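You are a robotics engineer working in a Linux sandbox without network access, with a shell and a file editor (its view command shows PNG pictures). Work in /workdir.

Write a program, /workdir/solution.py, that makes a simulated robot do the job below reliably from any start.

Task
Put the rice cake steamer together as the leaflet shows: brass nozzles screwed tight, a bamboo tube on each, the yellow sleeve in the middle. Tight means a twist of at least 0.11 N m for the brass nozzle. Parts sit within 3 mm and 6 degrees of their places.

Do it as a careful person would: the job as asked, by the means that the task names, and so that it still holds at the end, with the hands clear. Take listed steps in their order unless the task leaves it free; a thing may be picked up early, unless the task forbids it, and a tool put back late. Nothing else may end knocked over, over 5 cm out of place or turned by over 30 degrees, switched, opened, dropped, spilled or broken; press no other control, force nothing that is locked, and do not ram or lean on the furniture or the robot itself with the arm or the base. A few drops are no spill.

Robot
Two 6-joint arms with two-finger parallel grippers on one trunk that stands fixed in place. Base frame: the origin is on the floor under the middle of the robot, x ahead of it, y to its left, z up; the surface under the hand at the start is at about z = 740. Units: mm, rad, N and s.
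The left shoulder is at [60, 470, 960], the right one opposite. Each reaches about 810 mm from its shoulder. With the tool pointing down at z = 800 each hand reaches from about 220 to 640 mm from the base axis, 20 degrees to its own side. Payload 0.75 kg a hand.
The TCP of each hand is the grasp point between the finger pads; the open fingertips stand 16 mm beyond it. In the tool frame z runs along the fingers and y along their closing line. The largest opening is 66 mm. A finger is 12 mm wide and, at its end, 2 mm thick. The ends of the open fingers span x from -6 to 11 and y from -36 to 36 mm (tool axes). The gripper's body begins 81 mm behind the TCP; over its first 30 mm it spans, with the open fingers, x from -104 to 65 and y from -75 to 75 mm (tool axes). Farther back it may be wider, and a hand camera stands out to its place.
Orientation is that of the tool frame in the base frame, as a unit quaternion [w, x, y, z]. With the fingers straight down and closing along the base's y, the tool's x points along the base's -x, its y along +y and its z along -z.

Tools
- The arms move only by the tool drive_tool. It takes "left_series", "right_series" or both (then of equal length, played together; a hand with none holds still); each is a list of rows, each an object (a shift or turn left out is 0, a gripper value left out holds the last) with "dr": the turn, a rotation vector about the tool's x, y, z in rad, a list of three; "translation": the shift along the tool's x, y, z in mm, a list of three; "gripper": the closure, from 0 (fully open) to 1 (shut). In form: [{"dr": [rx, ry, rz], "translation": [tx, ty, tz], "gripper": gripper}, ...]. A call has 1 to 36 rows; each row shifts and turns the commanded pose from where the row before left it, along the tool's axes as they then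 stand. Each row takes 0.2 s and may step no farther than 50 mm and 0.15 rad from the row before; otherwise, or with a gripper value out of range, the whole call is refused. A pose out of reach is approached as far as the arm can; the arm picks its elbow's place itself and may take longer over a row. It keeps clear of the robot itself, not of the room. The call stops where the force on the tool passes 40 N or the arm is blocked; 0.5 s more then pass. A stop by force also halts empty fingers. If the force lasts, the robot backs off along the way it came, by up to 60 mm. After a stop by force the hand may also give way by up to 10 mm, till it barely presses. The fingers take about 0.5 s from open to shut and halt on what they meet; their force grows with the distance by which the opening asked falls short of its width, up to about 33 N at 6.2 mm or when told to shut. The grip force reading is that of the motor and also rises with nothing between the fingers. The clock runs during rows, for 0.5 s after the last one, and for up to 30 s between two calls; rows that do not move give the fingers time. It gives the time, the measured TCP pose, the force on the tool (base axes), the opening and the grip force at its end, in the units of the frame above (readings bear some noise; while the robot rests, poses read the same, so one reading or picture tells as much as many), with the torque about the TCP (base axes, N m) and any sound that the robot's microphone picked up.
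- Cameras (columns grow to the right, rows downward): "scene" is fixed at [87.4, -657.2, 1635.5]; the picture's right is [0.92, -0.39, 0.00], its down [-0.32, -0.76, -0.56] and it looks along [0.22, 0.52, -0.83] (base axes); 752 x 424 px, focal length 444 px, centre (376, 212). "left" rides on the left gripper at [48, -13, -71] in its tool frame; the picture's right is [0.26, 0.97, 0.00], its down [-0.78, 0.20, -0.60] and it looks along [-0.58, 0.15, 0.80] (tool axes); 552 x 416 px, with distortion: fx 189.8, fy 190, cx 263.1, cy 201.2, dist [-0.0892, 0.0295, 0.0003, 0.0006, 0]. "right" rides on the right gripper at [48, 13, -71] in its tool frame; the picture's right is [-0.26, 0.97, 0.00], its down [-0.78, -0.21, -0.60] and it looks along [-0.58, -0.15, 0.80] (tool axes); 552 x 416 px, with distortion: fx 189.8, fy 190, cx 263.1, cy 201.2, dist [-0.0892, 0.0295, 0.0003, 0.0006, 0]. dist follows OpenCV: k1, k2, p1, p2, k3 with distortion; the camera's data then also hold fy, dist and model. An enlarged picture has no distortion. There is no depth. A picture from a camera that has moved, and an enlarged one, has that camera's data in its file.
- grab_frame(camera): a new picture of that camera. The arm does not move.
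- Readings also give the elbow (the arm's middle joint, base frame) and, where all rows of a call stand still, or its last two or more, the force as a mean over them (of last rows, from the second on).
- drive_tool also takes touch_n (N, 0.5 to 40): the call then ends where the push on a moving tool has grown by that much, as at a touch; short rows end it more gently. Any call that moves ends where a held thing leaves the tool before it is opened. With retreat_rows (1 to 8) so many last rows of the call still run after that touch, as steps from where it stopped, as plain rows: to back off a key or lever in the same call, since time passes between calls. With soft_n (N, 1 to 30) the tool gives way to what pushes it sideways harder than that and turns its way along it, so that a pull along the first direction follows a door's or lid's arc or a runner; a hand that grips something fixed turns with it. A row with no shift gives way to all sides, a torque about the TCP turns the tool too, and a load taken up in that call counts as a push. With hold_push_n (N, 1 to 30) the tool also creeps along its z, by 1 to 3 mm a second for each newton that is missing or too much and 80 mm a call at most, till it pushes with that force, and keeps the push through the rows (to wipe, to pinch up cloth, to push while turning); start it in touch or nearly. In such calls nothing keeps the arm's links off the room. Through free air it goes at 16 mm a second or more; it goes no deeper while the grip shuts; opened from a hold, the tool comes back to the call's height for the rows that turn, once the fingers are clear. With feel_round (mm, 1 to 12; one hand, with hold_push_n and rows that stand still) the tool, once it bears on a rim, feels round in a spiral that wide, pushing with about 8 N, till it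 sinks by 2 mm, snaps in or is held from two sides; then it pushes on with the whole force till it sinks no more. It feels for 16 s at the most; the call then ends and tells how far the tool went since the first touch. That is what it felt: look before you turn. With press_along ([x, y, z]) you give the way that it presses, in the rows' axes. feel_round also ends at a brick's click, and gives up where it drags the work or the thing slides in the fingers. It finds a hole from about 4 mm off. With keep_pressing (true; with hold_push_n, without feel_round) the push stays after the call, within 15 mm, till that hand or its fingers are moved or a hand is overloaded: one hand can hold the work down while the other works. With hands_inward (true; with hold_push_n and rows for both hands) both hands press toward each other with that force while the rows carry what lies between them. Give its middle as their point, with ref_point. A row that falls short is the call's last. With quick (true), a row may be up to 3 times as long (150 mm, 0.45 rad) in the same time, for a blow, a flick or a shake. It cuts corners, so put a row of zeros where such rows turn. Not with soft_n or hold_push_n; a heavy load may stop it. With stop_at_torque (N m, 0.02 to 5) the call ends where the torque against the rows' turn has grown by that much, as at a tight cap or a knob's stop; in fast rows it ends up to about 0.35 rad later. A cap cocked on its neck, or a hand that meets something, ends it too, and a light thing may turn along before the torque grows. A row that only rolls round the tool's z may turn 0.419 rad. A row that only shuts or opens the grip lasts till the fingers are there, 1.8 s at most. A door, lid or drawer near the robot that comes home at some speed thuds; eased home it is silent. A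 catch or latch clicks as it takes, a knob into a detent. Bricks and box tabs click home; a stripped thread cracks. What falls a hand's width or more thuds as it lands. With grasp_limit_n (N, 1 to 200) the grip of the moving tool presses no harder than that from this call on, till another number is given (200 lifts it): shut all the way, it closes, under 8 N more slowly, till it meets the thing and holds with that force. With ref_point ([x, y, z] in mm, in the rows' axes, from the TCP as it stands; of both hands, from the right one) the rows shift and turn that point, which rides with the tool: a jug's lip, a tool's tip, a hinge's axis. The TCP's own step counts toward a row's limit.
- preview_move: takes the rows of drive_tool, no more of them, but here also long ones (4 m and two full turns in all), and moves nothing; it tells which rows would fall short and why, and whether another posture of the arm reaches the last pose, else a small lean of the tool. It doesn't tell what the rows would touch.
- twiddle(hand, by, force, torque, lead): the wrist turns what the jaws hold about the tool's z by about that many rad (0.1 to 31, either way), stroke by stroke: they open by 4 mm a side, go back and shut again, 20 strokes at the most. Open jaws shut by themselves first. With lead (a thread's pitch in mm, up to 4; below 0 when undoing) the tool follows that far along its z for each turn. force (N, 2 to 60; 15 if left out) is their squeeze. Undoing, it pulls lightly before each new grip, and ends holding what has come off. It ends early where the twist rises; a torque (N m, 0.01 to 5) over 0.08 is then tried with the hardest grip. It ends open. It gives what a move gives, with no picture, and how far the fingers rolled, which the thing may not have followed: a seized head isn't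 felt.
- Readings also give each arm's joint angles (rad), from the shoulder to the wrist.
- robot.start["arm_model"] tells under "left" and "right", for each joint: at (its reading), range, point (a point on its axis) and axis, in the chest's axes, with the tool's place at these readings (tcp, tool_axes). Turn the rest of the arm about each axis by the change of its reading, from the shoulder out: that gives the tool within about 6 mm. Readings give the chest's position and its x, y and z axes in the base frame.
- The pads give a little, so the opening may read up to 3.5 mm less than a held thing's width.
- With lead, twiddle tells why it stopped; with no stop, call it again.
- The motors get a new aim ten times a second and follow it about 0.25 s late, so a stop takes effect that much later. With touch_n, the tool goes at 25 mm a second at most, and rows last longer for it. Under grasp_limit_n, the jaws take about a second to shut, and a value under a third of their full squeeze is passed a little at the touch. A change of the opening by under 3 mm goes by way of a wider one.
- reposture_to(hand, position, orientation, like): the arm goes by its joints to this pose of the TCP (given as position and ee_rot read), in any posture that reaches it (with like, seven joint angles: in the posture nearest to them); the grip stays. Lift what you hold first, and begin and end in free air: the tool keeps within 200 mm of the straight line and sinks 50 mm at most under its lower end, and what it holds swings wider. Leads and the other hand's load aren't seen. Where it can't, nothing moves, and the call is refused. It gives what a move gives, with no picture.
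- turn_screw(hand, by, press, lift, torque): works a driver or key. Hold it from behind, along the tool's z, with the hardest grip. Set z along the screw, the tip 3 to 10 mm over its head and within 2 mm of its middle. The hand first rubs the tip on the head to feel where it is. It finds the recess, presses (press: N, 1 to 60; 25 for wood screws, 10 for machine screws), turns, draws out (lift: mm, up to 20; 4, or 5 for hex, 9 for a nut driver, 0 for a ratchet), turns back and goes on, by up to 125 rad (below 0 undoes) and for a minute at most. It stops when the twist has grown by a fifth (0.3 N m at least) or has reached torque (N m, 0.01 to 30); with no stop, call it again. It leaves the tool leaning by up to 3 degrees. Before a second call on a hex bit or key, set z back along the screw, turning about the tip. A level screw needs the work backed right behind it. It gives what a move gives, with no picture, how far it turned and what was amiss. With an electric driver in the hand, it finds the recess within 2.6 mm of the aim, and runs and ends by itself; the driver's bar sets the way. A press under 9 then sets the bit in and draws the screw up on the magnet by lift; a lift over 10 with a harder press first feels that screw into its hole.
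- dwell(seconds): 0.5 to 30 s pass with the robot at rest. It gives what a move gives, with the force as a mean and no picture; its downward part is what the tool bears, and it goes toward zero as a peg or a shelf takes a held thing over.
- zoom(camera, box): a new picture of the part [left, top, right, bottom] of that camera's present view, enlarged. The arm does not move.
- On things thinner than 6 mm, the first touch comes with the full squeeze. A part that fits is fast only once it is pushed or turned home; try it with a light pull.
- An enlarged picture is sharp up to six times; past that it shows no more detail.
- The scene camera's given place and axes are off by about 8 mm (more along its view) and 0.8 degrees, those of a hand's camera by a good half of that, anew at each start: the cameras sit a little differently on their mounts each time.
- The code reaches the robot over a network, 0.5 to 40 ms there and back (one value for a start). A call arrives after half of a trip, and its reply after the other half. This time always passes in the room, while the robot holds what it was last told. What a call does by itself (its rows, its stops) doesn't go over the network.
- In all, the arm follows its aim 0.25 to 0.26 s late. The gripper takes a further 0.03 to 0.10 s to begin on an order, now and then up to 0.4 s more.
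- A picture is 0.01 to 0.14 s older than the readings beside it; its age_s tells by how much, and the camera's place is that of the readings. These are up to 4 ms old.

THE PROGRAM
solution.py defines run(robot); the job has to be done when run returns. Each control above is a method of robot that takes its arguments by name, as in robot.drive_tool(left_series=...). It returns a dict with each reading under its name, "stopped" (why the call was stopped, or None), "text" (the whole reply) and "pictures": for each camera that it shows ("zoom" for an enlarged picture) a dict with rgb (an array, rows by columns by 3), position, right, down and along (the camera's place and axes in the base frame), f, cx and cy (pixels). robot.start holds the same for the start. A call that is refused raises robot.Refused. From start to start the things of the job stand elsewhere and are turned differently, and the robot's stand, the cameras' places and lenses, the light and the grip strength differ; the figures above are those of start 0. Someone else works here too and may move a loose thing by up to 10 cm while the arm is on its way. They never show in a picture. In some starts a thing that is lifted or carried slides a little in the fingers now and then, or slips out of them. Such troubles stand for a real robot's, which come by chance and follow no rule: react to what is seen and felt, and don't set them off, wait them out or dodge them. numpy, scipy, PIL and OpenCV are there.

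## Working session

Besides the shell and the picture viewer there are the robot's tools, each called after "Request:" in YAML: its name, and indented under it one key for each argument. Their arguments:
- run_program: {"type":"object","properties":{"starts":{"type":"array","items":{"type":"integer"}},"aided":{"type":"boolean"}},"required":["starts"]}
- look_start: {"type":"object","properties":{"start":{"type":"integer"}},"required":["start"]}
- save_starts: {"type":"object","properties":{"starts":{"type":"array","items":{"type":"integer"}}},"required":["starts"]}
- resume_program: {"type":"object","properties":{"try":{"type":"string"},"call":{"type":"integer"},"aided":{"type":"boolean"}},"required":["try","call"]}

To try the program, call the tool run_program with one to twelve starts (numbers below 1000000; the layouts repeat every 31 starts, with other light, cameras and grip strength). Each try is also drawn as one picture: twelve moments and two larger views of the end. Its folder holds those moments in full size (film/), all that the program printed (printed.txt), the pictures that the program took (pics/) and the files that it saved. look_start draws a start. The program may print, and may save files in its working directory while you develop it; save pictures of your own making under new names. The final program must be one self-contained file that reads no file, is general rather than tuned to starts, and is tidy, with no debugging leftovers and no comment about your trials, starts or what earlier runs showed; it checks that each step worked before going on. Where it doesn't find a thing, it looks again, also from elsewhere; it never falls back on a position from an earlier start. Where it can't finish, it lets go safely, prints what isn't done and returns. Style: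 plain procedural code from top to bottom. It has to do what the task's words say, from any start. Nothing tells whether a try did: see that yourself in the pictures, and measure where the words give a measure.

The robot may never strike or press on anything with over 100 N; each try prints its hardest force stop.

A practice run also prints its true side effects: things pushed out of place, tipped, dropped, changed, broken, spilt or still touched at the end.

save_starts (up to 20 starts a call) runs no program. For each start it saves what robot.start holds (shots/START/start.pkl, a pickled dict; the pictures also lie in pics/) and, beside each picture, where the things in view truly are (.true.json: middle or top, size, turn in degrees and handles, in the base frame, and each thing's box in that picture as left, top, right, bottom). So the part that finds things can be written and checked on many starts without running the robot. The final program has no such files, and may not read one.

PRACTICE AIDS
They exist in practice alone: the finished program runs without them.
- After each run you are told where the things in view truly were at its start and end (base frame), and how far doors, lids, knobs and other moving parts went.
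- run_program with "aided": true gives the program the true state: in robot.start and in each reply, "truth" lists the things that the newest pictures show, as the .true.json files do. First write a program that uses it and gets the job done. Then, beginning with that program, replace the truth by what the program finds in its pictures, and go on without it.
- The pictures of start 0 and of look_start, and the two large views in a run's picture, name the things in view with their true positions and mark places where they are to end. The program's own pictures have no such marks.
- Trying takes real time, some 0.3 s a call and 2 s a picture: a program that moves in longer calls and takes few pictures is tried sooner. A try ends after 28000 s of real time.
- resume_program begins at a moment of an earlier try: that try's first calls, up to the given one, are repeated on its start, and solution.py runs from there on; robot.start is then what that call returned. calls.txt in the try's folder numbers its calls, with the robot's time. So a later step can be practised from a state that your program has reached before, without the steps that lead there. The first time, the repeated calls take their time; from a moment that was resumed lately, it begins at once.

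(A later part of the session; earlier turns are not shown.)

```bash
cd /workdir && cat src/g_room.py src/h_plan.py
```

```text
# ---------------------------------------------------------------- room for the hand, on maps of height

FINE, MAP_CORNER, MAP_SIZE = 2.0, np.array([-100, -900]), (900, 520)
FINGER_MARGINS, BODY_MARGINS, TRAVEL_MARGIN = np.array([3, 6, 10, 16]), np.array([8, 11, 15, 22]), 22
CROWDING = np.array([np.inf, 4.0, 1.6, 0.5, 0.0])  # the cost of a pose, by the number of margins that it keeps
# A finger's sections in the tool's axes: z, x from, x to, y from, y to; y counts from half of the opening.
FINGER = np.array([(-72, -32, 10, 7, 30), (-55, -32, 24, 7, 30), (-30, -19, 16.5, 5, 22.5), (16, -2, 7.5, 0, 2.5)])


def skin(low, high):
    points = grid(*[np.linspace(a, b, int((b - a) / 15) + 2) for a, b in zip(low, high)])
    return points[((points == low) | (points == high)).any(1)]


BODY = np.vstack([skin((-32, -75, -100), (10, 75, -72)), skin((42, -26, -90), (66, 26, -66)),
                  skin((-104, -22, -130), (-55, 22, -93))] + [ring(42, z)[::8, :3] for z in range(-230, -90, 20)])
# The robot's own deck and the feet of its arms.
DECK = [grid((-100, 180), (-800, 800), (836,))]
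DECK += [ring(radius, z, 60, y)[:, :3] for y in (-470, 470) for radius, z in ((115, 880), (70, 1000))]


def finger_cloud(width):
    z = np.r_[16, 12, 7:-73:-7]
    x0, x1, y0, y1 = (np.interp(z, FINGER[:, 0], column) for column in FINGER.T[1:])
    points = np.vstack([np.c_[x, y, z] for x, y in ((x0, y0), (x1, y0), (x0, y1), (x1, y1), ((x0 + x1) / 2, y1))])
    return np.vstack([finger_points(points, side, width) for side in (1, -1)])


def height_map(things, margins):
    """For each margin: the greatest height within that distance."""
    heights = np.full(MAP_SIZE, TABLE, np.float32)
    pieces = [apply(t.pose, piece) for t in but(None, things + S.boards) for piece in solids(t.form)] + S.clutter + DECK
    for piece in sorted(pieces, key=lambda piece: piece[:, 2].max()):
        cells = np.rint((piece[:, :2] - MAP_CORNER) / FINE).astype(np.int32)
        cv2.fillConvexPoly(heights, cv2.convexHull(cells), piece[:, 2].max())
    discs = [cv2.getStructuringElement(cv2.MORPH_ELLIPSE, (2 * int(np.ceil(m / FINE)) + 1,) * 2) for m in margins]
    return np.dstack([cv2.dilate(heights, disc) for disc in discs])


def headroom(heights, poses, cloud):
    """For each pose and margin: how far the cloud stays over the map."""
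    points = apply(poses, cloud)
    return (points[..., 2:] - lookup(heights, (points[..., :2] - MAP_CORNER) / FINE, TABLE)).min(-2)


def surroundings(things, between_fingers=None):
    return height_map(but(between_fingers, things), FINGER_MARGINS), height_map(things, BODY_MARGINS)


def strain(hand, poses):
    """The cost of reaching each series of poses: infinite where the arm can't, and high where it had trouble."""
    q = backward(hand, poses)
    least = np.where((np.abs(np.diff(q, axis=-2)) > 1.2).any((-1, -2)), -1, slack(hand, q).min(-1))
    cost = np.where(least > 0.04, 2.5 * np.clip(1 - least / 0.25, 0, 1), np.inf)
    for T in S.arm[hand].shunned:
        apart = (length(place(poses) - place(T)) / 90) ** 2 + ((poses - T)[..., :3, :3] ** 2).sum((-1, -2))
        cost = cost + 4 * np.exp(-apart.min(-1))
    return cost


def shun():
    """From now on, other poses are preferred to that of the working hand."""
    S.arm[S.hand].shunned.append(tool(S.hand))


def awkwardness(hand, poses, width, around, lift):
    """The cost of tool poses that the hand comes down to from lift mm above."""
    cost = strain(hand, at(np.linspace(0, lift, 4)[:, None] * Z) @ poses[:, None])
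    cost[np.abs(poses[:, 2, 1]) > 0.6] = np.inf
    fine = np.isfinite(cost)
    if fine.any():
        kept = headroom(around[0], poses[fine], finger_cloud(width)) > 1.5
        kept &= headroom(around[1], poses[fine], BODY) > 0.6 * BODY_MARGINS
        cost[fine] += CROWDING[kept.sum(1)] + 3 * np.abs(poses[fine, 2, 1])
    return cost


def route(hand, A, B, heights, cloud):
    """The lowest clear way from A to B: up, across by the joints, and down. Gives its two corners' joint angles."""
    def clear(q):
        return headroom(heights, forward(hand, q), cloud)[:, 0] > 16

    ends = []
    for T, least in ((A, np.clip(slack(hand, backward(hand, A)) - 0.01, -0.5, -0.04)), (B, -0.04)):
        q = backward(hand, at(np.arange(0, 280, 14)[:, None] * Z) @ T)
        q = q[np.cumprod(slack(hand, q) > least) > 0]
        ends.append(q[clear(q)])
    for i, j in sorted(np.ndindex(len(ends[0]), len(ends[1])), key=lambda pair: sum(pair) + max(pair)):
        if clear(np.linspace(ends[0][i], ends[1][j], 36)).all():
            return ends[0][i], ends[1][j]
    return None


def hand_cloud(width, held=None, hold=None):
    return np.vstack([finger_cloud(width), BODY] + ([apply(hold, thing_cloud(held))] if held else []))


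def travel(hand, T, width=0):
    """Take the hand, with what it holds, over all things to a pose. Once it is clear, it may take a new width."""
    heights = height_map(but(S.held, S.things), [TRAVEL_MARGIN])
    tops = route(hand, tool(hand), T, heights, hand_cloud(max(opening(hand), width), S.held, S.hold))
    if tops is None:
        raise Trouble(f"the {hand} hand has no clear way")
    if gap(tool(hand), forward(hand, tops[0]))[0] > 1:
        line(hand, forward(hand, tops[0]))
    if width and abs(opening(hand) - width) > 1:
        jaws(hand, width)
    drive(hand, swing_path(hand, joints(hand), tops[1], 130 if S.held else 180))
    if gap(T, forward(hand, tops[1]))[0] > 1:
        line(hand, T)


def park(hand):
    T = pointing([250, SIDE[hand] * 470, 1050])
    if gap(tool(hand), T)[0] > 60:
        travel(hand, T)


def take_turn(hand):
    """One arm works at a time."""
    S.hand = "left" if hand == "right" else "right"
    park(S.hand)
    S.hand = hand


# ---------------------------------------------------------------- choosing grips and places

# Where a thing is gripped (y and heights), how far beyond the TCP that point lies in the fingers (depths),
# the tool's leans in degrees with the best one first, and the thickness between the pads.
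GRIPS = {
    "boiler": Bag(y=54, heights=(50,), depths=(8,), leans=(0, 12, 24, 35), size=2),
    "lid": Bag(y=TAB_Y, heights=(PLATE + 11,), depths=(8,), leans=(0, 10, 20, 30), size=7),
    "nozzle": Bag(heights=(24.5,), depths=(8,), leans=(0, 10, 20, 30, -10, -20, -30, 60, 75, 90), size=18),
    "tube": Bag(heights=(88, 62), depths=(0, 9), leans=(35, 0, 15, 25, 45, 55, 65, 90), size=28),
    "sleeve": Bag(heights=(40, 28), depths=(0, 9), leans=(40, 0, 15, 28, 50, 60, 90), size=38),
}
# A fallen nozzle lies with its spigot's tip on the table. It may also be gripped across its disc, with these leans.
FALLEN_TILT, DISC_SIZE, DISC_LEANS = 119, 40, np.outer((1, -1), (75, 90, 105, 120, 135, 155)).ravel()
# The height over its seat at which a thing meets what it goes on.
ENTRY = {"lid": SKIRT, "nozzle": STUD_TOP - PLATE - THREAD, "tube": HEIGHT["nozzle"] - DISC_TOP,
         "sleeve": HEIGHT["tube"]}
HOVER, OPEN_WIDE, OPEN_NARROW = 14.0, 24.0, 16.0
UPRIGHT_REACH, LEANING_REACH = 572.0, 650.0  # from a shoulder, with the tool straight down and with it leaning


def grips(kind, slides=(0,), headings=(0,)):
    """Tool poses in a thing's frame, each with a cost."""
    g = GRIPS[kind]
    sides, headings = ((0,), headings) if kind in HEIGHT else ((g.y, -g.y), (0, np.pi))
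    x, y, height, depth, lean, heading = grid(slides, sides, g.heights, g.depths, g.leans, headings).T
    poses = pointing(np.c_[x, y, height], heading, np.radians(lean)) @ at(-depth[:, None] * Z)
    cost = np.abs(lean - g.leans[0]) / 20 + 0.7 * (lean < 0) + np.abs(x) / 30
    cost += (height != g.heights[0]) + 0.4 * (depth != g.depths[0])
    if kind != "nozzle":
        return poses, cost
    across_disc = pointing(DISC_TOP / 2 * Z, 0, np.radians(DISC_LEANS)) @ at(-5 * Z)
    return np.vstack([poses, across_disc]), np.r_[cost, np.full(len(across_disc), 5)]


def thickness(kind, grip):
    """What a grip has between the pads."""
    return DISC_SIZE if kind == "nozzle" and grip[2, 3] < DISC_TOP else GRIPS[kind].size


def alike(kind, T, flips=False):
    """All the poses that put a thing in the same place."""
    if kind not in HEIGHT:
        return T @ about(Z, np.array([0, np.pi]))
    T = at(place(T)) @ about(Z, np.arctan2(T[1, 2], T[0, 2])) @ about(Y, tilt_of(T))
    poses = T @ about(Z, np.radians(np.arange(0, 360, 10)))
    if kind != "nozzle" and flips and tilt_of(T) > 1:
        return np.vstack([poses, poses @ at(HEIGHT[kind] * Z) @ about(X, np.pi)])
    return poses


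def costs(kind, poses, spare, around, lift, wanted=None):
    """The cost of holding a thing, for each hand, grip and pose of the thing."""
    tools = grips(kind)[0]
    table = np.full((len(SIDE), len(tools), len(poses)), np.inf)
    for h, g in np.argwhere(np.ones(table.shape[:2]) if wanted is None else wanted):
        size = thickness(kind, tools[g])
        apt = (size != DISC_SIZE) | (tilt_of(poses) > 0.5)
        if apt.any():
            table[h, g, apt] = awkwardness(list(SIDE)[h], poses[apt] @ tools[g], size + spare, around, lift)
    return table


def hanging_poses(lid):
    """A banked lid swings toward level about its upper tab as the fingers shut.

    Gives the poses that it may then have, and their costs for each grip."""
    bank = np.arcsin(lid.pose[2, 1])
    swings, tab = np.arange(0, min(abs(bank), 0.45) + 0.01, 0.2), np.array([0, np.sign(bank) * TAB_Y, PLATE + 11])
    on_upper_tab = grips("lid")[0][:, 1, 3, None] * bank > 0
    poses = lid.pose @ at(tab) @ about(X, -np.sign(bank) * swings) @ at(-tab)
    return poses, np.where(on_upper_tab | (swings == 0), 8 * swings, np.inf)


def pick_options(thing):
    others = beside(thing)
    around = surroundings(others)
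    starts, extra = hanging_poses(thing) if thing is S.lid else (alike(thing.kind, thing.pose, True), 0)
    table = costs(thing.kind, starts, OPEN_WIDE, around, 100) + grips(thing.kind)[1][:, None] + extra
    return Bag(thing=thing, around=around, heights=height_map(others, [TRAVEL_MARGIN]), starts=starts, costs=table)


@lru_cache(24)
def lone_picks(kind, numbers):
    """The hand's points in each pose that could pick a part if it stood alone; numbers holds the part's pose."""
    starts, tools = alike(kind, np.reshape(numbers, (4, 4)), True), grips(kind)[0]
    clouds = [apply(grip, hand_cloud(thickness(kind, grip) + OPEN_WIDE)[::2]) for grip in tools]
    fine = np.argwhere(np.isfinite(costs(kind, starts, OPEN_WIDE, surroundings([]), 100)).any(0))
    return np.array([apply(starts[k], clouds[g]) for g, k in fine], np.float32)


def barred(kind, pose, boiler):
    """Whether the steamer, once built on this boiler, would leave the hands no way to a part."""
    if length((apply(pose, HEIGHT[kind] / 2 * Z) - place(boiler))[:2]) > 300:
        return False
    picks = lone_picks(kind, tuple(pose.flat))
    for k in range(min(len(picks), 12)):
        points = np.abs(apply(inverse(boiler), picks[k::12]))
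        hits = (points < (145, 70, 100)).all(-1) | (points < (100, 32, 120 if kind == "nozzle" else 205)).all(-1)
        if not hits.any(1).all():
            return False
    return len(picks) > 0


def best_way(picks, goals, put_costs):
    """The cheapest pair of a pick and a put that the same grip joins by a clear route, or None."""
    thing, options = picks.thing, []
    tools = grips(thing.kind)[0]
    for h, g in np.argwhere(np.isfinite(picks.costs.min(2) + put_costs.min(2))):
        hand, total = list(SIDE)[h], picks.costs[h, g][:, None] + put_costs[h, g]
        turning = np.abs(backward(hand, picks.starts @ tools[g])[:, None] - backward(hand, goals @ tools[g]))
        total = total + 0.12 * np.nan_to_num(turning).sum(2)
        for i, j in zip(*np.unravel_index(np.argsort(total, None)[:12:4], total.shape)):
            options.append(Bag(cost=total[i, j], hand=hand, thing=thing, grip=tools[g],
                               start=picks.starts[i], goal=goals[j]))
    for way in sorted(options, key=lambda way: way.cost)[:15]:
        cloud = hand_cloud(thickness(thing.kind, way.grip), thing, inverse(way.grip))
        if np.isfinite(way.cost) and route(way.hand, way.start @ way.grip, way.goal @ way.grip, picks.heights, cloud):
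            return way
    return None


def mounting(thing, stud):
    """Where a thing is to go, on what, and the costs of putting it there. A sleeve may be let go on the way down."""
    kind = thing.kind
    under = {"lid": S.boiler, "nozzle": S.lid, "tube": mounted("nozzle", stud), "sleeve": mounted("tube", stud)}[kind]
    goal = S.boiler.pose @ LID_SEAT if kind == "lid" else seat(kind, stud, False)
    around = surroundings(beside(thing), under if kind == "sleeve" else None)
    goals, tables = [], []
    for drop in (0, 12, 25, 40, 55, 70) if kind == "sleeve" else (0,):
        goals.append(alike(kind, at(drop * Z) @ goal))
        table = costs(kind, goals[-1], OPEN_NARROW, around, ENTRY[kind] - drop + 30)
        tables.append(table + drop / 12 + 6 * (drop > 40))
    return Bag(stud=stud, under=under, seat=goal, goals=np.vstack(goals), costs=np.dstack(tables))


def way_to_mount(picks, target):
    """way.entry is the height over the goal at which the thing meets what it goes on."""
    way = best_way(picks, target.goals, target.costs)
    if way:
        way.stud, way.under = target.stud, target.under
        way.entry = ENTRY[picks.thing.kind] - (way.goal - target.seat)[2, 3]
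    return way


def inset(points):
    """How far points lie within the outline of all that stood on the table at first."""
    return np.array([cv2.pointPolygonTest(S.table, p[:2].tolist(), True) for p in points])


def free_spots(picks, keep_off):
    """Level spots with room round them that lie well away from the points keep_off, and their costs."""
    thing, heights = picks.thing, picks.heights
    spots = grid(np.arange(240, 700, 15), np.arange(-600, 620, 15), [0])
    spots[:, 2] = level_at(spots)
    free = lookup(heights, (spots[:, :2] - MAP_CORNER) / FINE)[:, 0] < spots[:, 2] + 1
    free &= np.all([level_at(spots + p) == spots[:, 2] for p in ring(26, 0)[::6, :3]], axis=0)
    free &= length(spots[:, None, :2] - keep_off[:, :2]).min(1) > 120
    spots = spots[free][inset(spots[free]) > 30]
    taken = np.vstack([apply(t.pose, thing_cloud(t)) for t in but(thing, S.things)])[::5, :2]
    room = np.array([length(taken - p[:2]).min() for p in spots])
    cost = length(spots - place(thing.pose)) / 150 + np.clip(85 - room, 0, None) / 12
    return spots[room > 38], cost[room > 38]


def cost_of_righting(poses, around):
    """The cost of picking a nozzle from each lying pose by a grip that can stand it up."""
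    righting = [tilt_of(grips("nozzle")[0]) > 1.5] * len(SIDE)
    return 16 + costs("nozzle", poses, OPEN_WIDE, around, 100, righting).min((0, 1))


def set_down_poses(picks, spot, tilt):
    """A part's poses on a spot: upright, and with this tilt to all sides where there is room."""
    kind = picks.thing.kind
    poses = at(spot + 0.5 * Z) @ resting_poses(kind, (0, tilt, -tilt), range(0, 360, 10))
    roomy = headroom(picks.heights, poses[1:], thing_cloud(picks.thing))[:, 0] > -3
    return np.vstack([alike(kind, poses[0]), poses[1:][roomy]])


def way_to_spot(picks, spot, boiler, target):
    """A way to set a part on a spot: upright, or else lying.

    A fallen nozzle drops onto its foot from a slant; failing that, it is laid so that the next grip can do it."""
    kind, wanted = picks.thing.kind, np.isfinite(picks.costs.min(2))
    fallen = kind == "nozzle" and tilt_of(picks.thing.pose) > 1
    goals = set_down_poses(picks, spot, 38 if kind == "nozzle" else 90)
    way = best_way(picks, goals, costs(kind, goals, OPEN_WIDE, picks.around, 100, wanted) + 4.5 * tilt_of(goals))
    if way is None and fallen:
        goals = set_down_poses(picks, spot, FALLEN_TILT)
        righting = cost_of_righting(goals, picks.around)
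        way = best_way(picks, goals, costs(kind, goals, OPEN_WIDE, picks.around, 100, wanted) + righting)
    if way is None:
        return None
    rest = way.goal if tilt_of(way.goal) > 1 else goals[0]
    way.under, way.entry = None, 0
    if target:
        again = costs(kind, alike(kind, rest, True), OPEN_WIDE, picks.around, 100, np.isfinite(target.costs.min(2)))
        way.onward = (again.min(2) + target.costs.min(2) + grips(kind)[1]).min(initial=10 if fallen else np.inf)
    else:
        way.onward = np.inf if barred(kind, rest, boiler) else 0
    return way


def way_aside(picks, path, keep_off=(), target=None):
    """A way to set a part on a free spot, away from the boiler's path and from the things keep_off.

    With a target, the spot is one from which the part can go on to there."""
    spots, spot_costs = free_spots(picks, np.vstack([*stud_places(path), *map(corners, keep_off)]))
    if target:
        spot_costs = spot_costs + length(spots - place(target.seat)) / 200
    least = picks.costs.min() + (target.costs.min() if target else 0)
    tried, best = np.full((1, 3), np.inf), None
    for k in np.argsort(spot_costs):
        if np.isinf(least) or len(tried) > 60 or (best and best.cost < spot_costs[k] + least + 2.5):
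            break
        if length(tried - spots[k]).min() < 35:
            continue
        tried = np.vstack([tried, spots[k]])
        way = way_to_spot(picks, spots[k], path[-1], target)
        if way:
            way.cost += spot_costs[k] + way.onward
            best = way if way.cost < (best.cost if best else np.inf) else best
    return best


def stud_places(poses):
    return apply(poses, np.outer(STUDS, X))


def stud_reach(poses):
    """How far each stud of a boiler is from each shoulder."""
    return np.stack([length((stud_places(poses) - shoulder(hand))[..., :2]) for hand in SIDE], -1)


def out_of_reach(poses):
    """By how much the studs of a boiler are too far for screwing from straight above."""
    return stud_reach(poses).min(-1).max(-1) - UPRIGHT_REACH


def lid_strain(boiler):
    """What reach alone would cost in carrying the lid onto a boiler that stands so."""
    (tools, cost), lifts = grips("lid"), at(np.outer((0, 50, 100), Z))
    ends = np.vstack([S.lid.pose[None], alike("lid", boiler @ LID_SEAT)])
    strains = [strain(hand, (lifts @ ends[:, None])[:, None] @ tools[:, None]) for hand in SIDE]
    return 0 if S.lid_on else min((cost + pick + np.minimum(*puts)).min() for pick, *puts in strains)


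def drag_grips(thing, path):
    """Grips that can slide a thing along a path, cheapest first."""
    slides = (0, -35, 35, -70, 70) if thing is S.boiler else (0,)
    tools, grip_costs = grips(thing.kind, slides, np.radians(range(0, 360, 30)))
    stops = np.vstack([at(60 * Z) @ path[:1], path, at(40 * Z) @ path[-1:]])
    options = [Bag(hand=hand, thing=thing, start=thing.pose, grip=G, cost=cost) for hand in SIDE
               for G, cost in zip(tools, grip_costs + strain(hand, stops @ tools[:, None])) if np.isfinite(cost)]
    return sorted(options, key=lambda way: way.cost)


def way_to_drag(thing, path):
    others, options = but(thing, S.things), drag_grips(thing, path)
    stages = (path[:1], surroundings(others)), (path, surroundings([t for t in others if t.stud is None]))
    for way in options:
        width = thickness(thing.kind, way.grip) + OPEN_WIDE
        way.cost += max(awkwardness(way.hand, poses @ way.grip, width, around, 0).max() for poses, around in stages)
    return min((way for way in options if np.isfinite(way.cost)), key=lambda way: way.cost, default=None)


def steamer_handle():
    """What the boiler is slid by. Tubes keep the hand from the lid's tabs; a round part can't turn the boiler."""
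    if not S.lid_on:
        return S.boiler
    tubes = [t for t in mounted_parts() if t.kind == "tube"]
    return (mounted("tube", 1) or mounted("nozzle", 1)) if tubes else S.lid


def slide_path(A, B):
    far, angle = gap(A, B)
    return np.array([between(A, B, share) for share in np.linspace(0, 1, int(far / 15 + angle / 0.12) + 2)])


def touches(part, poses, margin):
    """Whether a part comes within a margin of a boiler in any of these poses."""
    local = apply(inverse(poses), apply(part.pose, thing_cloud(part)[::4]))
    return (np.abs(local[..., :2]) < np.add((133, 55), margin)).all(-1).any()


def in_the_way(path):
    """The loose parts that the boiler would touch on a path, or would stand too near at its end."""
    return [t for t in loose_parts() if touches(t, path[len(path) // 4:], 12) or touches(t, path[-1], (12, 20))]


def lid_blocks(path):
    """Whether the lid lies on the boiler's path, or would have no room for the fingers beside its end."""
    return not S.lid_on and (touches(S.lid, path[len(path) // 4:], 12) or touches(S.lid, path[-1], (15, 45)))


def way_for_lid(path, target=None):
    """A way to lay the lid on a level spot off the boiler's path, from which it can go on to the path's end."""
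    picks, underside = pick_options(S.lid), grid(np.linspace(-117, 117, 13), np.linspace(-58, 58, 7), [0])
    spots = grid(np.arange(300, 620, 15), np.arange(-560, 580, 15), [0])
    spots[:, 2] = level_at(spots)
    poses = np.vstack(at(spots)[:, None] @ about(Z, np.radians(range(0, 180, 15))))
    feet = apply(poses, grid((-70, 70), (-40, 40), [0]))
    level = (level_at(feet) == feet[..., 2]).all(1)
    free = headroom(height_map(beside(S.lid), [14]), poses[level], underside)[:, 0] > -1
    poses = [T for T, foot in zip(poses[level][free], feet[level][free]) if inset(foot).min() > 25
             and not touches(Bag(form=S.lid.form, pose=T), path, (25, 55))]
    if not poses:
        return None
    goals = np.vstack([alike("lid", T) for T in poses[::len(poses) // 200 + 1]])
    seats = alike("lid", path[-1] @ LID_SEAT)
    to_seat = target.costs if target else costs("lid", seats, OPEN_NARROW, surroundings([]), 40)
    to_lay = costs("lid", goals, OPEN_WIDE, picks.around, 100)
    onward = (to_lay + (to_seat.min(2) + grips("lid")[1])[..., None]).min((0, 1))
    way = best_way(picks, goals, to_lay + onward)
    if way:
        way.under, way.entry = None, 0
    return way


def barred_parts(boiler):
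    return [t for t in loose_parts() if barred(t.kind, t.pose, boiler)]


def boiler_path(stuck, lid_cost):
    """The path to slide the boiler to where the lid can be put on it, all studs can be screwed from above,
    and the stuck parts are free; or at least nearer to that. None if no place is better than its own.

    lid_cost is the cost of having to lay the lid aside first."""
    def misfit(T):
        return bool(untightened()) * (10 * (out_of_reach(T) > 0) + np.clip(out_of_reach(T) + 15, 0, None) / 15)

    rim, start = loop(115, 55, 8, 0, spacing=6)[::3, :3], S.boiler.pose
    yaws = [yaw_of(start) % np.pi] if steamer_handle().kind in HEIGHT else np.radians(np.arange(0, 180, 10))
    x, y, yaw = grid(np.arange(280, 620, 8), np.arange(-260, 300, 8), yaws).T
    turns = (yaw - yaw_of(start) + np.pi / 2) % np.pi - np.pi / 2
    poses = at(np.c_[x, y, 0 * x + start[2, 3]]) @ about(Z, yaw_of(start) + turns)
    gain = misfit(start) + 25 * np.isinf(lid_strain(start)) + 8 * len(stuck) - misfit(poses)
    cost = length(place(poses) - place(start)) / 150 + 0.3 * np.abs(turns) + np.abs(yaw - np.pi / 2) - gain
    cost += np.clip(stud_reach(poses).max((-1, -2)) - LEANING_REACH, 0, None) / 30 + np.where(gain > 0.7, 0, np.inf)
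    best, best_cost = None, np.inf
    for k in np.argsort(cost):
        if cost[k] >= best_cost:
            break
        footprint = apply(poses[k], rim)
        overhang = -inset(footprint[::4]).min()
        if any(over(board, footprint, 10).any() for board in S.boards) or overhang > (48 if stuck else 12):
            continue
        total = cost[k] + lid_strain(poses[k]) / 2 + max(0, overhang - 12) / 15
        path = slide_path(start, poses[k]) if total < best_cost else None
        if path is None or any(over(board, apply(path[len(path) // 4:], rim), 5).any() for board in S.boards):
            continue
        blocking = in_the_way(path)
        total += 1.5 * len(blocking) + (lid_cost if lid_blocks(path) else 0)
        if total < best_cost:
            total += min((way.cost for way in drag_grips(S.boiler, path)), default=np.inf) / 2
        if total < best_cost and not set(blocking) & set(stuck):
            hemmed = set(barred_parts(poses[k])) - set(blocking)
            still_stuck = 8 * len(hemmed & set(stuck))
            total += 1.5 * len(hemmed) + still_stuck
            if total < best_cost and gain[k] - still_stuck > 0.7:
                best, best_cost = path, total
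    return best


def showing(hand, width, poses, things):
    """How well a hand's camera would fix the things' places from each tool pose, from 0 to 1 for each of them."""
    view, shown = Bag(**vars(S.arm[hand].blank), width=width), np.zeros(len(poses))
    mask_fingers(view, S.arm[hand].mount)
    for k, T in enumerate(poses):
        view.camera = T @ S.arm[hand].mount
        held = [Bag(form=S.held.form, pose=T @ S.hold)] if S.held else []
        for thing in things:
            count = crossing_edges(view, thing.form, thing.pose, but(thing, but(S.held, S.things)) + held)
            shown[k] += count / (count + 12)
    return shown


def viewpoint(things, hands, poses, extra_costs):
    """Of these hands and tool poses, the pair that gives the best view of the things; None if none gives any."""
    width = opening(hands[0]) if S.held else WIDEST
    heights, cloud = height_map(but(S.held, S.things), [TRAVEL_MARGIN]), hand_cloud(width, S.held, S.hold)
    clear, options = headroom(heights, poses, cloud)[:, 0] > 20, []
    for hand in hands:
        cost = extra_costs + strain(hand, poses[:, None]) + 0.1 * np.abs(backward(hand, poses) - joints(hand)).sum(1)
        fine = np.flatnonzero(clear & np.isfinite(cost))
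        options += [Bag(hand=hand, pose=poses[k], cost=cost[k] - 20 * shown)
                    for k, shown in zip(fine, showing(hand, width, poses[fine], things)) if shown > 0.15]
    options = sorted(options, key=lambda option: option.cost)[:20]
    return next((o for o in options if route(o.hand, tool(o.hand), o.pose, heights, cloud)), None)
```

```bash
cd /workdir && cat src/j_main.py dev.py x_fall.py rl.py build.sh; nproc; ls runs | tail -30
```

```text
# ---------------------------------------------------------------- the job

MOST_STEPS, MOST_TROUBLES = 80, 14
SEATED = 4.5  # a lid is either home, or off by more than this with its skirt on or outside of the rim
MISHAPS = Trouble, ValueError, cv2.error  # the last two where a fit or a plan has nothing to go by
# Poses of the left hand for looking over the table: x, y, z, heading and lean. The right hand mirrors them.
SURVEY = np.array([(250, 180, 1020, -20, 0), (340, 70, 960, -35, 0), (455, 30, 960, -25, 25), (470, 170, 990, 15, 20),
                   (570, 300, 960, -85, 5), (450, 330, 950, -20, 25), (470, 470, 960, 10, 20), (330, 480, 980, 25, 5),
                   (330, 330, 950, -50, 5), (250, 470, 1050, 0, 0)], float)


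def survey_pictures(hand):
    """Pictures from all over the hand's side; each further survey takes them from somewhere else."""
    take_turn(hand)
    heights, pictures = height_map(S.things, [2 * TRAVEL_MARGIN]), []
    elsewhere = np.random.default_rng(S.troubles).uniform(-1, 1, SURVEY.shape) * (25, 35, 0, 25, 0) * (S.troubles > 0)
    for x, y, z, heading, lean in SURVEY + elsewhere:
        T = pointing([x, SIDE[hand] * y, z], np.radians(SIDE[hand] * heading), np.radians(lean))
        T = at(max(0, 30 - headroom(heights, T[None], hand_cloud(WIDEST)).min()) * Z) @ T
        if slack(hand, backward(hand, T)) > 0.12:
            travel(hand, T, WIDEST)
            pictures.append(snapshot(hand))
    return pictures


def survey():
    """Look over the whole table. The first survey that finds the things also calibrates the arms."""
    pictures = {hand: survey_pictures(hand) for hand in SIDE}
    first = S.table is None
    if first:
        for hand in SIDE:
            find_mount(hand, pictures[hand])
    views = [hand_view(hand, picture) for hand in SIDE for picture in pictures[hand]]
    if first:
        spots = calibrate(views)
        for hand, arm in S.arm.items():
            balance_colours(hand, views)
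            view = next(v for v in views if v.hand == hand)
            arm.blank = Bag(camera=np.eye(4), f=view.f, centre=view.centre, lens=view.lens, usable=view.usable)
    find_things(views)
    found = but(None, [S.boiler, S.lid] * (not S.lid_on) + S.boards + loose_parts())
    level = [thing for thing in found if straighten(thing)]
    if first:
        S.clutter = find_clutter(spots)
        S.table = cv2.convexHull(np.vstack([corners(t)[:, :2] for t in level]).astype(np.float32))
    for thing in S.things:
        if thing.pose is None:
            raise Trouble(f"the {thing} isn't found")
    S.lid_on, S.checked, S.surveyed = bool(lid_offset() < 15), False, True
    for thing in loose_parts():
        thing.stud = stud_under(thing.kind, thing.pose)


def set_aside(thing, path, target=None):
    """Set a thing down somewhere else. If the hand can't get at it, a near neighbour goes first."""
    def distance(part):
        return length(corners(thing)[:, :2] - middle(part)[:2]).min()

    way = way_for_lid(path, target) if thing is S.lid else way_aside(pick_options(thing), path, (), target)
    for neighbour in sorted(but(thing, loose_parts()), key=distance):
        if not way and distance(neighbour) < 115:
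            way = way_aside(pick_options(neighbour), path, [thing])
    if not way:
        raise Trouble(f"no hand gets at the {thing}")
    carry(way)


def bring_boiler(path):
    """Slide the boiler along a path. What is in the way is set aside first."""
    blocking, thing = in_the_way(path), steamer_handle()
    own_path = path @ inverse(S.boiler.pose) @ thing.pose
    way = None if blocking else way_to_drag(thing, own_path)
    if way:
        drag(way, own_path[-1])
    else:
        parts = blocking or loose_parts()
        set_aside(min(parts, key=lambda t: length(place(path) - middle(t)).min() - corners(t)[:, 2].max()), path)


def step_for_room():
    """The next step that brings the boiler within reach, or frees a part that the steamer would bar; or None."""
    too_far = untightened() and out_of_reach(S.boiler.pose) > (16 if S.lid_on else 8)
    badly_placed = too_far or np.isinf(lid_strain(S.boiler.pose))
    stuck = [part for part in barred_parts(S.boiler.pose) if np.isinf(pick_options(part).costs).all()]
    path = boiler_path(stuck, 2) if badly_placed or stuck else None
    if path is not None and lid_blocks(path):
        way = way_for_lid(path)
        if way:
            return "laying the lid aside", lambda: carry(way)
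        path = boiler_path(stuck, np.inf)
    ahead = S.boiler.pose[None] if path is None else path
    for part in barred_parts(ahead[-1]):
        way = way_aside(pick_options(part), ahead)
        if way:
            return "making room round the boiler", lambda: carry(way)
    return None if path is None else ("sliding the boiler", lambda: bring_boiler(path))


def put_on(choices):
    """Of these pairs of a thing and a stud, do the easiest. An awkward part is first set down somewhere better."""
    options, target, here = [], None, S.boiler.pose[None]
    for thing, stud in choices:
        if target is None or thing.kind == "sleeve":
            target = mounting(thing, stud)
        way = way_to_mount(pick_options(thing), target)
        options.append((way.cost if way else np.inf, way, thing, target))
    cost, way, thing, target = min(options, key=lambda option: option[0])
    if way is None:
        set_aside(thing, here, target)
    else:
        aside = cost > 7 and thing.kind in HEIGHT and way_aside(pick_options(thing), here, (), target)
        carry(aside if aside and aside.onward + 3 < cost else way)


def sight_boiler(view):
    """Where the boiler stands under the lid, by where its handles stand out best, and how far the lid is off its seat.

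    Unless one place is clearly the best, the boiler is taken to be right under the lid."""
    guess = on_the_table(S.lid.pose)
    points, tangents = visible_edges(view, HANDLES, guess, ())
    centres = apply(guess, np.mean(HANDLES.blocks, 1))
    outward, across = points - centres[length(points[:, None] - centres).argmin(1)], np.arange(-13, 14)
    normals = unit(np.cross(tangents, points - place(view.camera)))
    normals *= np.sign((normals * outward).sum(1, keepdims=True))
    shifts = grid(across, across, [0]) @ guess[:3, :3].T
    probes = points + shifts[:, None] + np.multiply.outer((-1.2, 1.2), normals)[:, None]
    light = np.log(cv2.GaussianBlur(view.rgb.mean(2, dtype=np.float32), (0, 0), 1) + 10)
    inner, outer = lookup(light, project(view, probes)[0])
    shown = unhidden(view, probes.reshape(-1, 3), [S.lid] + mounted_parts()).reshape(probes.shape[:3]).all(0)
    scores = ((outer - inner).clip(-0.3, 0.7) * shown).sum(1)
    best = shifts[scores.argmax()]
    clear = scores.max() > scores[length(shifts - best) > 4].max() + 2
    S.boiler.pose = at(best * clear) @ guess
    return Bag(clear=clear, pose=S.boiler.pose, offset=lid_offset())


def check_steamer():
    """Measure all that has been put together. What seems amiss or doesn't show is looked at from other sides."""
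    doubtful = [t for t in mounted_parts() if t.kind != "nozzle" or not mounted("tube", t.stud)]
    handles, sightings, seated = Bag(form=HANDLES, pose=on_the_table(S.lid.pose)), [], False
    for _ in range(5):
        view = look_down_on([S.lid] + (doubtful if seated else [handles]))
        measure_resting(view, S.lid)
        sightings.append(sight_boiler(view))
        best = min(sightings, key=lambda sighting: (not sighting.clear, sighting.offset))
        seated = best.clear and best.offset < SEATED
        doubtful = [part for part in doubtful if not is_in_place(view, part)]
        if seated and not doubtful:
            break
        shun()
    S.boiler.pose = best.pose
    S.lid_on = S.checked = bool(best.offset < SEATED)
    if S.lid_on:
        join_lid_and_boiler(S.lid.pose)
    for part in loose_parts():
        part.stud = stud_under(part.kind, part.pose)
    for part in doubtful:
        part.stud = None
    if doubtful:
        raise Trouble(f"the {doubtful[0]} isn't on its stud any more")


def stud_for(part):
    """The leaflet shows the red sleeve on the left, the yellow one in the middle, the green one on the right."""
    if part.colour == "yellow":
        return 1
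    studs = [stud for stud in bare(part.kind) if stud != 1 or part.kind != "sleeve"]
    return studs[0] if part.colour in ("brass", "green") else studs[-1]


def has_to_come_off(part):
    """Tubes and sleeves keep the hand from a lid that isn't seated; a sleeve may have dropped on the wrong tube."""
    misplaced = part.kind == "sleeve" and (part.colour == "yellow") != (part.stud == 1)
    return misplaced or (part.kind != "nozzle" and not S.lid_on)


def next_step():
    """The next step, as words and a function; None when all is done. The parts go on in the leaflet's order."""
    if not S.surveyed:
        return "looking over the table", survey
    if S.lid_on and (not S.checked or lid_offset() > SEATED):
        return "checking the steamer", check_steamer
    step = step_for_room() if S.lid_on or not lid_lies_on_boiler() else None
    if step:
        return step
    for part in mounted_parts():
        if has_to_come_off(part):
            return f"taking the {part} off again", lambda: set_aside(part, S.boiler.pose[None])
    if not S.lid_on:
        return "putting the lid on", lambda: put_on([(S.lid, None)])
    for nozzle in untightened():
        if nozzle.stud is not None:
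            return "screwing a nozzle tight", lambda: screw(nozzle)
    for kind in HEIGHT:
        if bare(kind):
            choices = [(t, stud_for(t)) for t in loose_parts() if t.kind == kind]
            return f"putting the {kind}s on", lambda: put_on(choices)
    return None


def let_go():
    """Set down what is held where it was taken, open the hand and lift it."""
    hand = S.hand
    try:
        if S.held and S.taken_at is not None and opening(hand) > S.held_size - 5:
            travel(hand, at(HOVER * Z) @ S.taken_at)
            lower(hand, S.taken_at @ S.hold, 0)
            S.held.pose = S.taken_at @ S.hold
    except (*MISHAPS, S.robot.Refused) as trouble:
        print(f"While setting down the {S.held}: {trouble}.")
    S.held = None
    try:
        jaws(hand, opening(hand) + OPEN_NARROW)
        park(hand)
    except (*MISHAPS, S.robot.Refused) as trouble:
        print(f"While lifting the hand: {trouble}.")


def what_is_left():
    left = [] if S.lid_on and (S.checked or mounted_parts()) else ["the lid isn't on"]
    left += [f"a {part} isn't on" for part in loose_parts()]
    left += ["a nozzle isn't tight" for part in mounted_parts() if part.kind == "nozzle" and not part.tight]
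    return ", ".join(left) or "the last check and the clearing of the hands"


def begin(robot):
    S.robot, S.reply = robot, robot.start
    S.arm = {hand: Bag(offsets=np.zeros(6), shift=np.zeros(3), shunned=[], idle_twists=[]) for hand in SIDE}
    S.boiler, S.lid, S.boards = Thing("boiler"), Thing("lid"), [Thing("nozzle board"), Thing("tube board")]
    S.things = [S.boiler, S.lid] + [Thing(kind, colour) for kind, colour in ROUND_PARTS]
    S.clutter, S.table, S.hand, S.held, S.hold = [], None, "left", None, None
    S.surveyed, S.lid_on, S.checked, S.troubles = False, False, False, 0
    for hand in SIDE:
        forget_aim(hand)


def run(robot):
    begin(robot)
    for _ in range(MOST_STEPS):
        doing = "planning"
        try:
            step = next_step()
            if step is None:
                for hand in SIDE:
                    park(hand)
                print("The steamer is put together.")
                return
            doing, action = step
            action()
        except (*MISHAPS, robot.Refused) as trouble:
            print(f"While {doing}: {trouble}.")
            S.surveyed, S.troubles = False, S.troubles + 1
            shun()
            let_go()
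            if S.troubles > MOST_TROUBLES:
                break
    let_go()
    print(f"Not done: {what_is_left()}.")


import pickle as _pk, time as _tm, resource as _rs
np.set_printoptions(suppress=True,precision=2,linewidth=200)
RESUME=None
_tr=open('trace.txt','w')
def note(*a): print(f"{getattr(S.robot,'n',0)} {S.reply['time']:.0f}s",*a,file=_tr,flush=True)
_print=print
def print(*a,**k):
    _print(*a,**k)
    if 'file' not in k: note('PRINT',*a)
class Logged:
    def __init__(s,robot,n=0):
        s.r=robot;s.start=robot.start;s.Refused=robot.Refused;s.n=n;s.truth=robot.start.get('truth');s.f=open('log.pkl','wb');s.put('start',{},robot.start)
    def put(s,name,k,r):
        r=dict(r)
        r['pictures']={c:{**p,'rgb':cv2.imencode('.png',p['rgb'],[cv2.IMWRITE_PNG_COMPRESSION,1])[1]} for c,p in r.get('pictures',{}).items()}
        _pk.dump((name,k,r),s.f);s.f.flush()
    def __getattr__(s,name):
        def f(**k):
            r=getattr(s.r,name)(**k);s.n+=1;s.put(name,k,r)
            if r.get('pictures') and 'truth' in r: s.truth=r['truth']
            if r.get('stopped') or r.get('sound'): note('EVENT',r.get('stopped'),r.get('sound'))
            return r
        return f
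def state(): return {**{k:v for k,v in vars(S).items() if k not in('robot','reply','things','boards','boiler','lid','held')},'all':[{k:v for k,v in vars(t).items() if k!='form'} for t in S.things+S.boards]}
def setstate(d):
    al=[]
    for v in d.pop('all'): t=Thing(v['kind'],v['colour']);vars(t).update(v);al.append(t)
    vars(S).update(d);S.things,S.boards=al[:-2],al[-2:];S.boiler,S.lid=al[:2];S.held=None
def sketch(view,t,name):
    a=view.rgb.copy();a[~view.usable]//=2
    p,_=visible_edges(view,t.form,t.pose,but(t,S.things))
    for u in project(view,p)[0]: cv2.circle(a,tuple(int(v*16) for v in u),12,(255,0,255),-1,cv2.LINE_AA,4)
    cv2.imwrite(f'd{S.robot.n:04d}_{name}.jpg',a[...,::-1])
def pp(T): return f"{np.round(T[:3,3],1)} z{np.round(np.degrees(T[:2,2]),1)} yaw{np.degrees(np.arctan2(T[1,0],T[0,0])):.1f}"
def true_of(t):
    c=[u for u in S.robot.truth or [] if u['name'].endswith(t.kind) and (t.colour or '') in u['name']]
    if not c: return ''
    u=min(c,key=lambda u:length(middle(t)-u['centre']));return f"TRUE {u['centre']} {u['yaw']} T{u['tilt']}".replace('.0','')
def wrap(name):
    def deco(f):
        old=globals()[name];globals()[name]=lambda *a,**k:f(old,*a,**k)
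    return deco
_last=[0]
@wrap('fit')
def _(old,*a,**k):
    r=old(*a,**k);_last[0]=max(_last[0],r[1]);return r
@wrap('measure')
def _(old,view,t,*a,**k):
    b=t.pose;_last[0]=0
    try: return old(view,t,*a,**k)
    finally: sketch(view,t,t.kind);note('  meas',t,pp(t.pose),'d',np.round(place(t.pose)-place(b),1),f'{_last[0]:.2f}',true_of(t))
@wrap('next_step')
def _(old):
    if S.reply['time']>CAP: raise Cap()
    _pk.dump(state(),open(f'ck{S.robot.n}.pkl','wb'));r=old();note('STEP',r and r[0],f'cpu {_tm.process_time():.0f}',f'lid {lid_offset():.1f}' if S.lid_on else '');return r
@wrap('grasp')
def _(old,w):
    note(' grasp',w.hand,w.thing,f'lean {np.degrees(np.pi-tilt_of(w.grip)):.0f} cost {w.cost:.1f}',pp(w.start),'to',pp(w.goal) if hasattr(w,'goal') else '')
    r=old(w);note('  gripped',r,opening(w.hand),S.reply[w.hand+'_grasp_force']);return r
@wrap('lower')
def _(old,h,g,e,*a):
    del _st[:];n=S.robot.n;r=old(h,g,e,*a);o=np.array([apply(inverse(g)@T,place(S.hold)) for T in _st or [tool(h)]]);k=np.argmin(abs(o[:,2]-e))
    note(f'  lowered {r:.1f} in {S.robot.n-n} at entry {length(o[k,:2]):.1f} end {length(o[-1,:2]):.1f}',S.reply[h+'_wrist_force']);return r
_st=[]
@wrap('step_to')
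def _(old,h,T):
    old(h,T);_st.append(tool(h))
@wrap('survey')
def _(old):
    n=S.troubles
    try: return old()
    finally:
        note('SURVEY',n,[np.degrees(a.offsets).round(1).tolist() for a in S.arm.values()])
        for t in S.things: note('   ',t,t.stud,t.pose is not None and pp(t.pose))
_tw=[]
@wrap('twist')
def _(old,h):
    r=old(h);_tw.append(r);return r
for _n in ('run_down','tighten'):
    @wrap(_n)
    def _(old,h,t,_n=_n):
        del _tw[:-1];p=place(tool(h));r=old(h,t);i=np.mean(S.arm[h].idle_twists)
        note(f'  stroke {_n} {h} {t.turned/6.283:.2f} {r} idle {_tw[0]:.2f}/{i:.2f}',np.round(100*(np.array(_tw[1:])-i)).astype(int),np.round(place(tool(h))-p,1),opening(h),S.reply[h+'_grasp_force']);return r
CAP=3200
class Cap(Exception): pass
@wrap('begin')
def _(old,robot):
    if not RESUME: return old(robot)
    setstate(_pk.load(open(f'/workdir/runs/{RESUME[0]}/ck{RESUME[1]}.pkl','rb')));S.robot=robot;S.reply=robot.start
@wrap('run')
def _(old,robot):
    try: old(Logged(robot,RESUME[1] if RESUME else 0))
    except Cap: print('CAP',what_is_left())
    finally: print(f"time {S.reply['time']:.0f} cpu {_tm.process_time():.0f} MB {_rs.getrusage(0).ru_maxrss/1000:.0f}")
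@wrap('let_go')
def _(old):
    import sys,traceback
    if sys.exc_info()[0] and not isinstance(sys.exc_info()[1],Trouble): traceback.print_exc(file=_tr)
    old()
@wrap('sight_boiler')
def _(old,v):
    r=old(v);sketch(v,S.boiler,'handles');note('  seated',r.clear,f'{r.offset:.1f} {np.degrees(tilt_of(S.lid.pose)):.1f}',pp(S.boiler.pose),true_of(S.boiler));return r
@wrap('is_in_place')
def _(old,v,t):
    _last[0]=0;r=old(v,t);sketch(v,t,'placed'+t.kind);note('  in place',t,r,f'{_last[0]:.2f}',true_of(t));return r
DROPS=0
_rng=[None];_dropped=[0]
@wrap('put')
def _(old,way):
    if _rng[0] is None: _rng[0]=np.random.default_rng(int(abs(S.robot.start['left_position'][0]*10))+SEED)
    p={'lid':.3,'nozzle':.3,'tube':.4,'sleeve':.45}[way.thing.kind]
    _drop[0]=_rng[0].integers(2,26) if _dropped[0]<DROPS and _rng[0].random()<p else None
    try: return old(way)
    finally: _drop[0]=None
_drop=[None];SEED=0
@wrap('send')
def _(old,h,rows):
    if _drop[0] is not None and S.held:
        k=_drop[0]
        if k<len(rows):
            _drop[0]=None;_dropped[0]+=1;t=S.held
            old(h,rows[:k]+[{**rows[k],'gripper':float(max(0,1-(opening(h)+8)/66))}]+rows[k+1:k+3]);forget_aim(h)
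            note('INDUCED',t,pp(tool(h)@S.hold));S.held=None
            raise Trouble('induced drop')
        _drop[0]-=len(rows)
    old(h,rows)
FAKE=0
_done=set()
def _seed(): return 5+int(abs(S.robot.start['left_position'][1]*10))%2
@wrap('aim_at')
def _(old,view,under,rel):
    g=old(view,under,rel)
    if FAKE and under is S.boiler and 'seat' not in _done:
        k=_seed()%4;note('FALSE SEAT',k,'late',_seed()//4%2);return g@at([(0,8,0),(-8,0,0),(8,0,0),(-7,5,0)][k])
    return g
@wrap('check_steamer')
def _(old):
    _done.add('seat')
    if FAKE and _seed()%4 in (1,2) and _seed()//4%2 and loose_parts() and 'late' not in _done:
        join_lid_and_boiler(S.lid.pose);S.checked=True;return
    _done.add('late');return old()
OVER=0
_over=[0]
@wrap('lower')
def _(old,h,g,e,*a):
    if _rng[0] is None: _rng[0]=np.random.default_rng(int(abs(S.robot.start['left_position'][0]*10))+SEED)
    if e>0 and S.held is not S.lid and _over[0]<OVER and _rng[0].random()<0.5:
        _over[0]+=1;t=S.held;note('INDUCED over',t,pp(tool(h)@S.hold));jaws(h,opening(h)+8)
        t.pose=S.taken_at@S.hold;S.held=None;raise Trouble('induced drop')
    return old(h,g,e,*a)


def _try(f):
    try: f()
    except (*MISHAPS,S.robot.Refused) as e:
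        print('trouble',e);S.troubles+=1;shun();let_go();survey()
def run(robot):
    begin(Logged(robot));survey();r=np.random.default_rng(int(abs(robot.start['left_position'][0]*10)))
    N=[t for t in S.things if t.kind=='nozzle'];here=S.boiler.pose[None]
    def topple(n):
        p=pick_options(n);sp,c=free_spots(p,stud_places(S.boiler.pose))
        for k in np.argsort(c+2*r.random(len(c))+9*(sp[:,0]<370))[:30]:
            g=at(sp[k]+14*Z)@resting_poses('nozzle',(100,-100),range(0,360,10))
            w=best_way(p,g,costs('nozzle',g,OPEN_WIDE,p.around,100,np.isfinite(p.costs.min(2)))+2*r.random(len(g)))
            if w:
                w.under,w.entry=None,0
                if grasp(w): travel(w.hand,at(20*Z)@w.goal@w.grip);line(w.hand,w.goal@w.grip);release(w.hand,OPEN_WIDE)
                return
    for n in N: _try(lambda:topple(n))
    _try(survey)
    count={}
    for _ in range(9):
        for n in N:
            if n.pose is None or tilt_of(n.pose)<1: continue
            p=pick_options(n);c=count.get(id(n),0)
            if c==0:
                p.costs[:,:10]+=40;p.costs[:,10:]+=25*r.random(12)[:,None]
            if c==1: p.costs[:,:10]+=8*(r.random()<.6)
            w=way_aside(p,here)
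            if w: count[id(n)]=c+1;note('SIZE',thickness('nozzle',w.grip));_try(lambda:carry(w));break
            note('no way',pp(n.pose))
        else: break
    raise RuntimeError('end of experiment')
import pickle,cv2,glob,numpy as np
def load(d,pics=True):
    if not d.startswith('runs'): d=glob.glob('runs/'+d+'*')[0] if '_' not in d else 'runs/'+d
    out=[];f=open(d+'/log.pkl','rb')
    while True:
        try: n,k,r=pickle.load(f)
        except (EOFError,pickle.UnpicklingError): break
        if pics:
            for p in r['pictures'].values(): p['rgb']=cv2.imdecode(p['rgb'],1)
        out.append((n,k,r))
    return out
cd /workdir; cat src/*.py dev.py > solution.py
if [ -n "$1" ]; then sed -i "s/^RESUME=None/RESUME=('$1',$2)/" solution.py; fi
2
032_start62
032_start64
033_start16
033_start17
033_start18
033_start19
033_start20
034_start47
034_start48
034_start49
034_start50
034_start51
035_start21
035_start22
035_start23
035_start24
037_start24
037_start55
038_start25
038_start26
038_start27
038_start28
038_start29
038_start30
039_start36
039_start37
039_start39
039_start86
040_start22
040_start3
```

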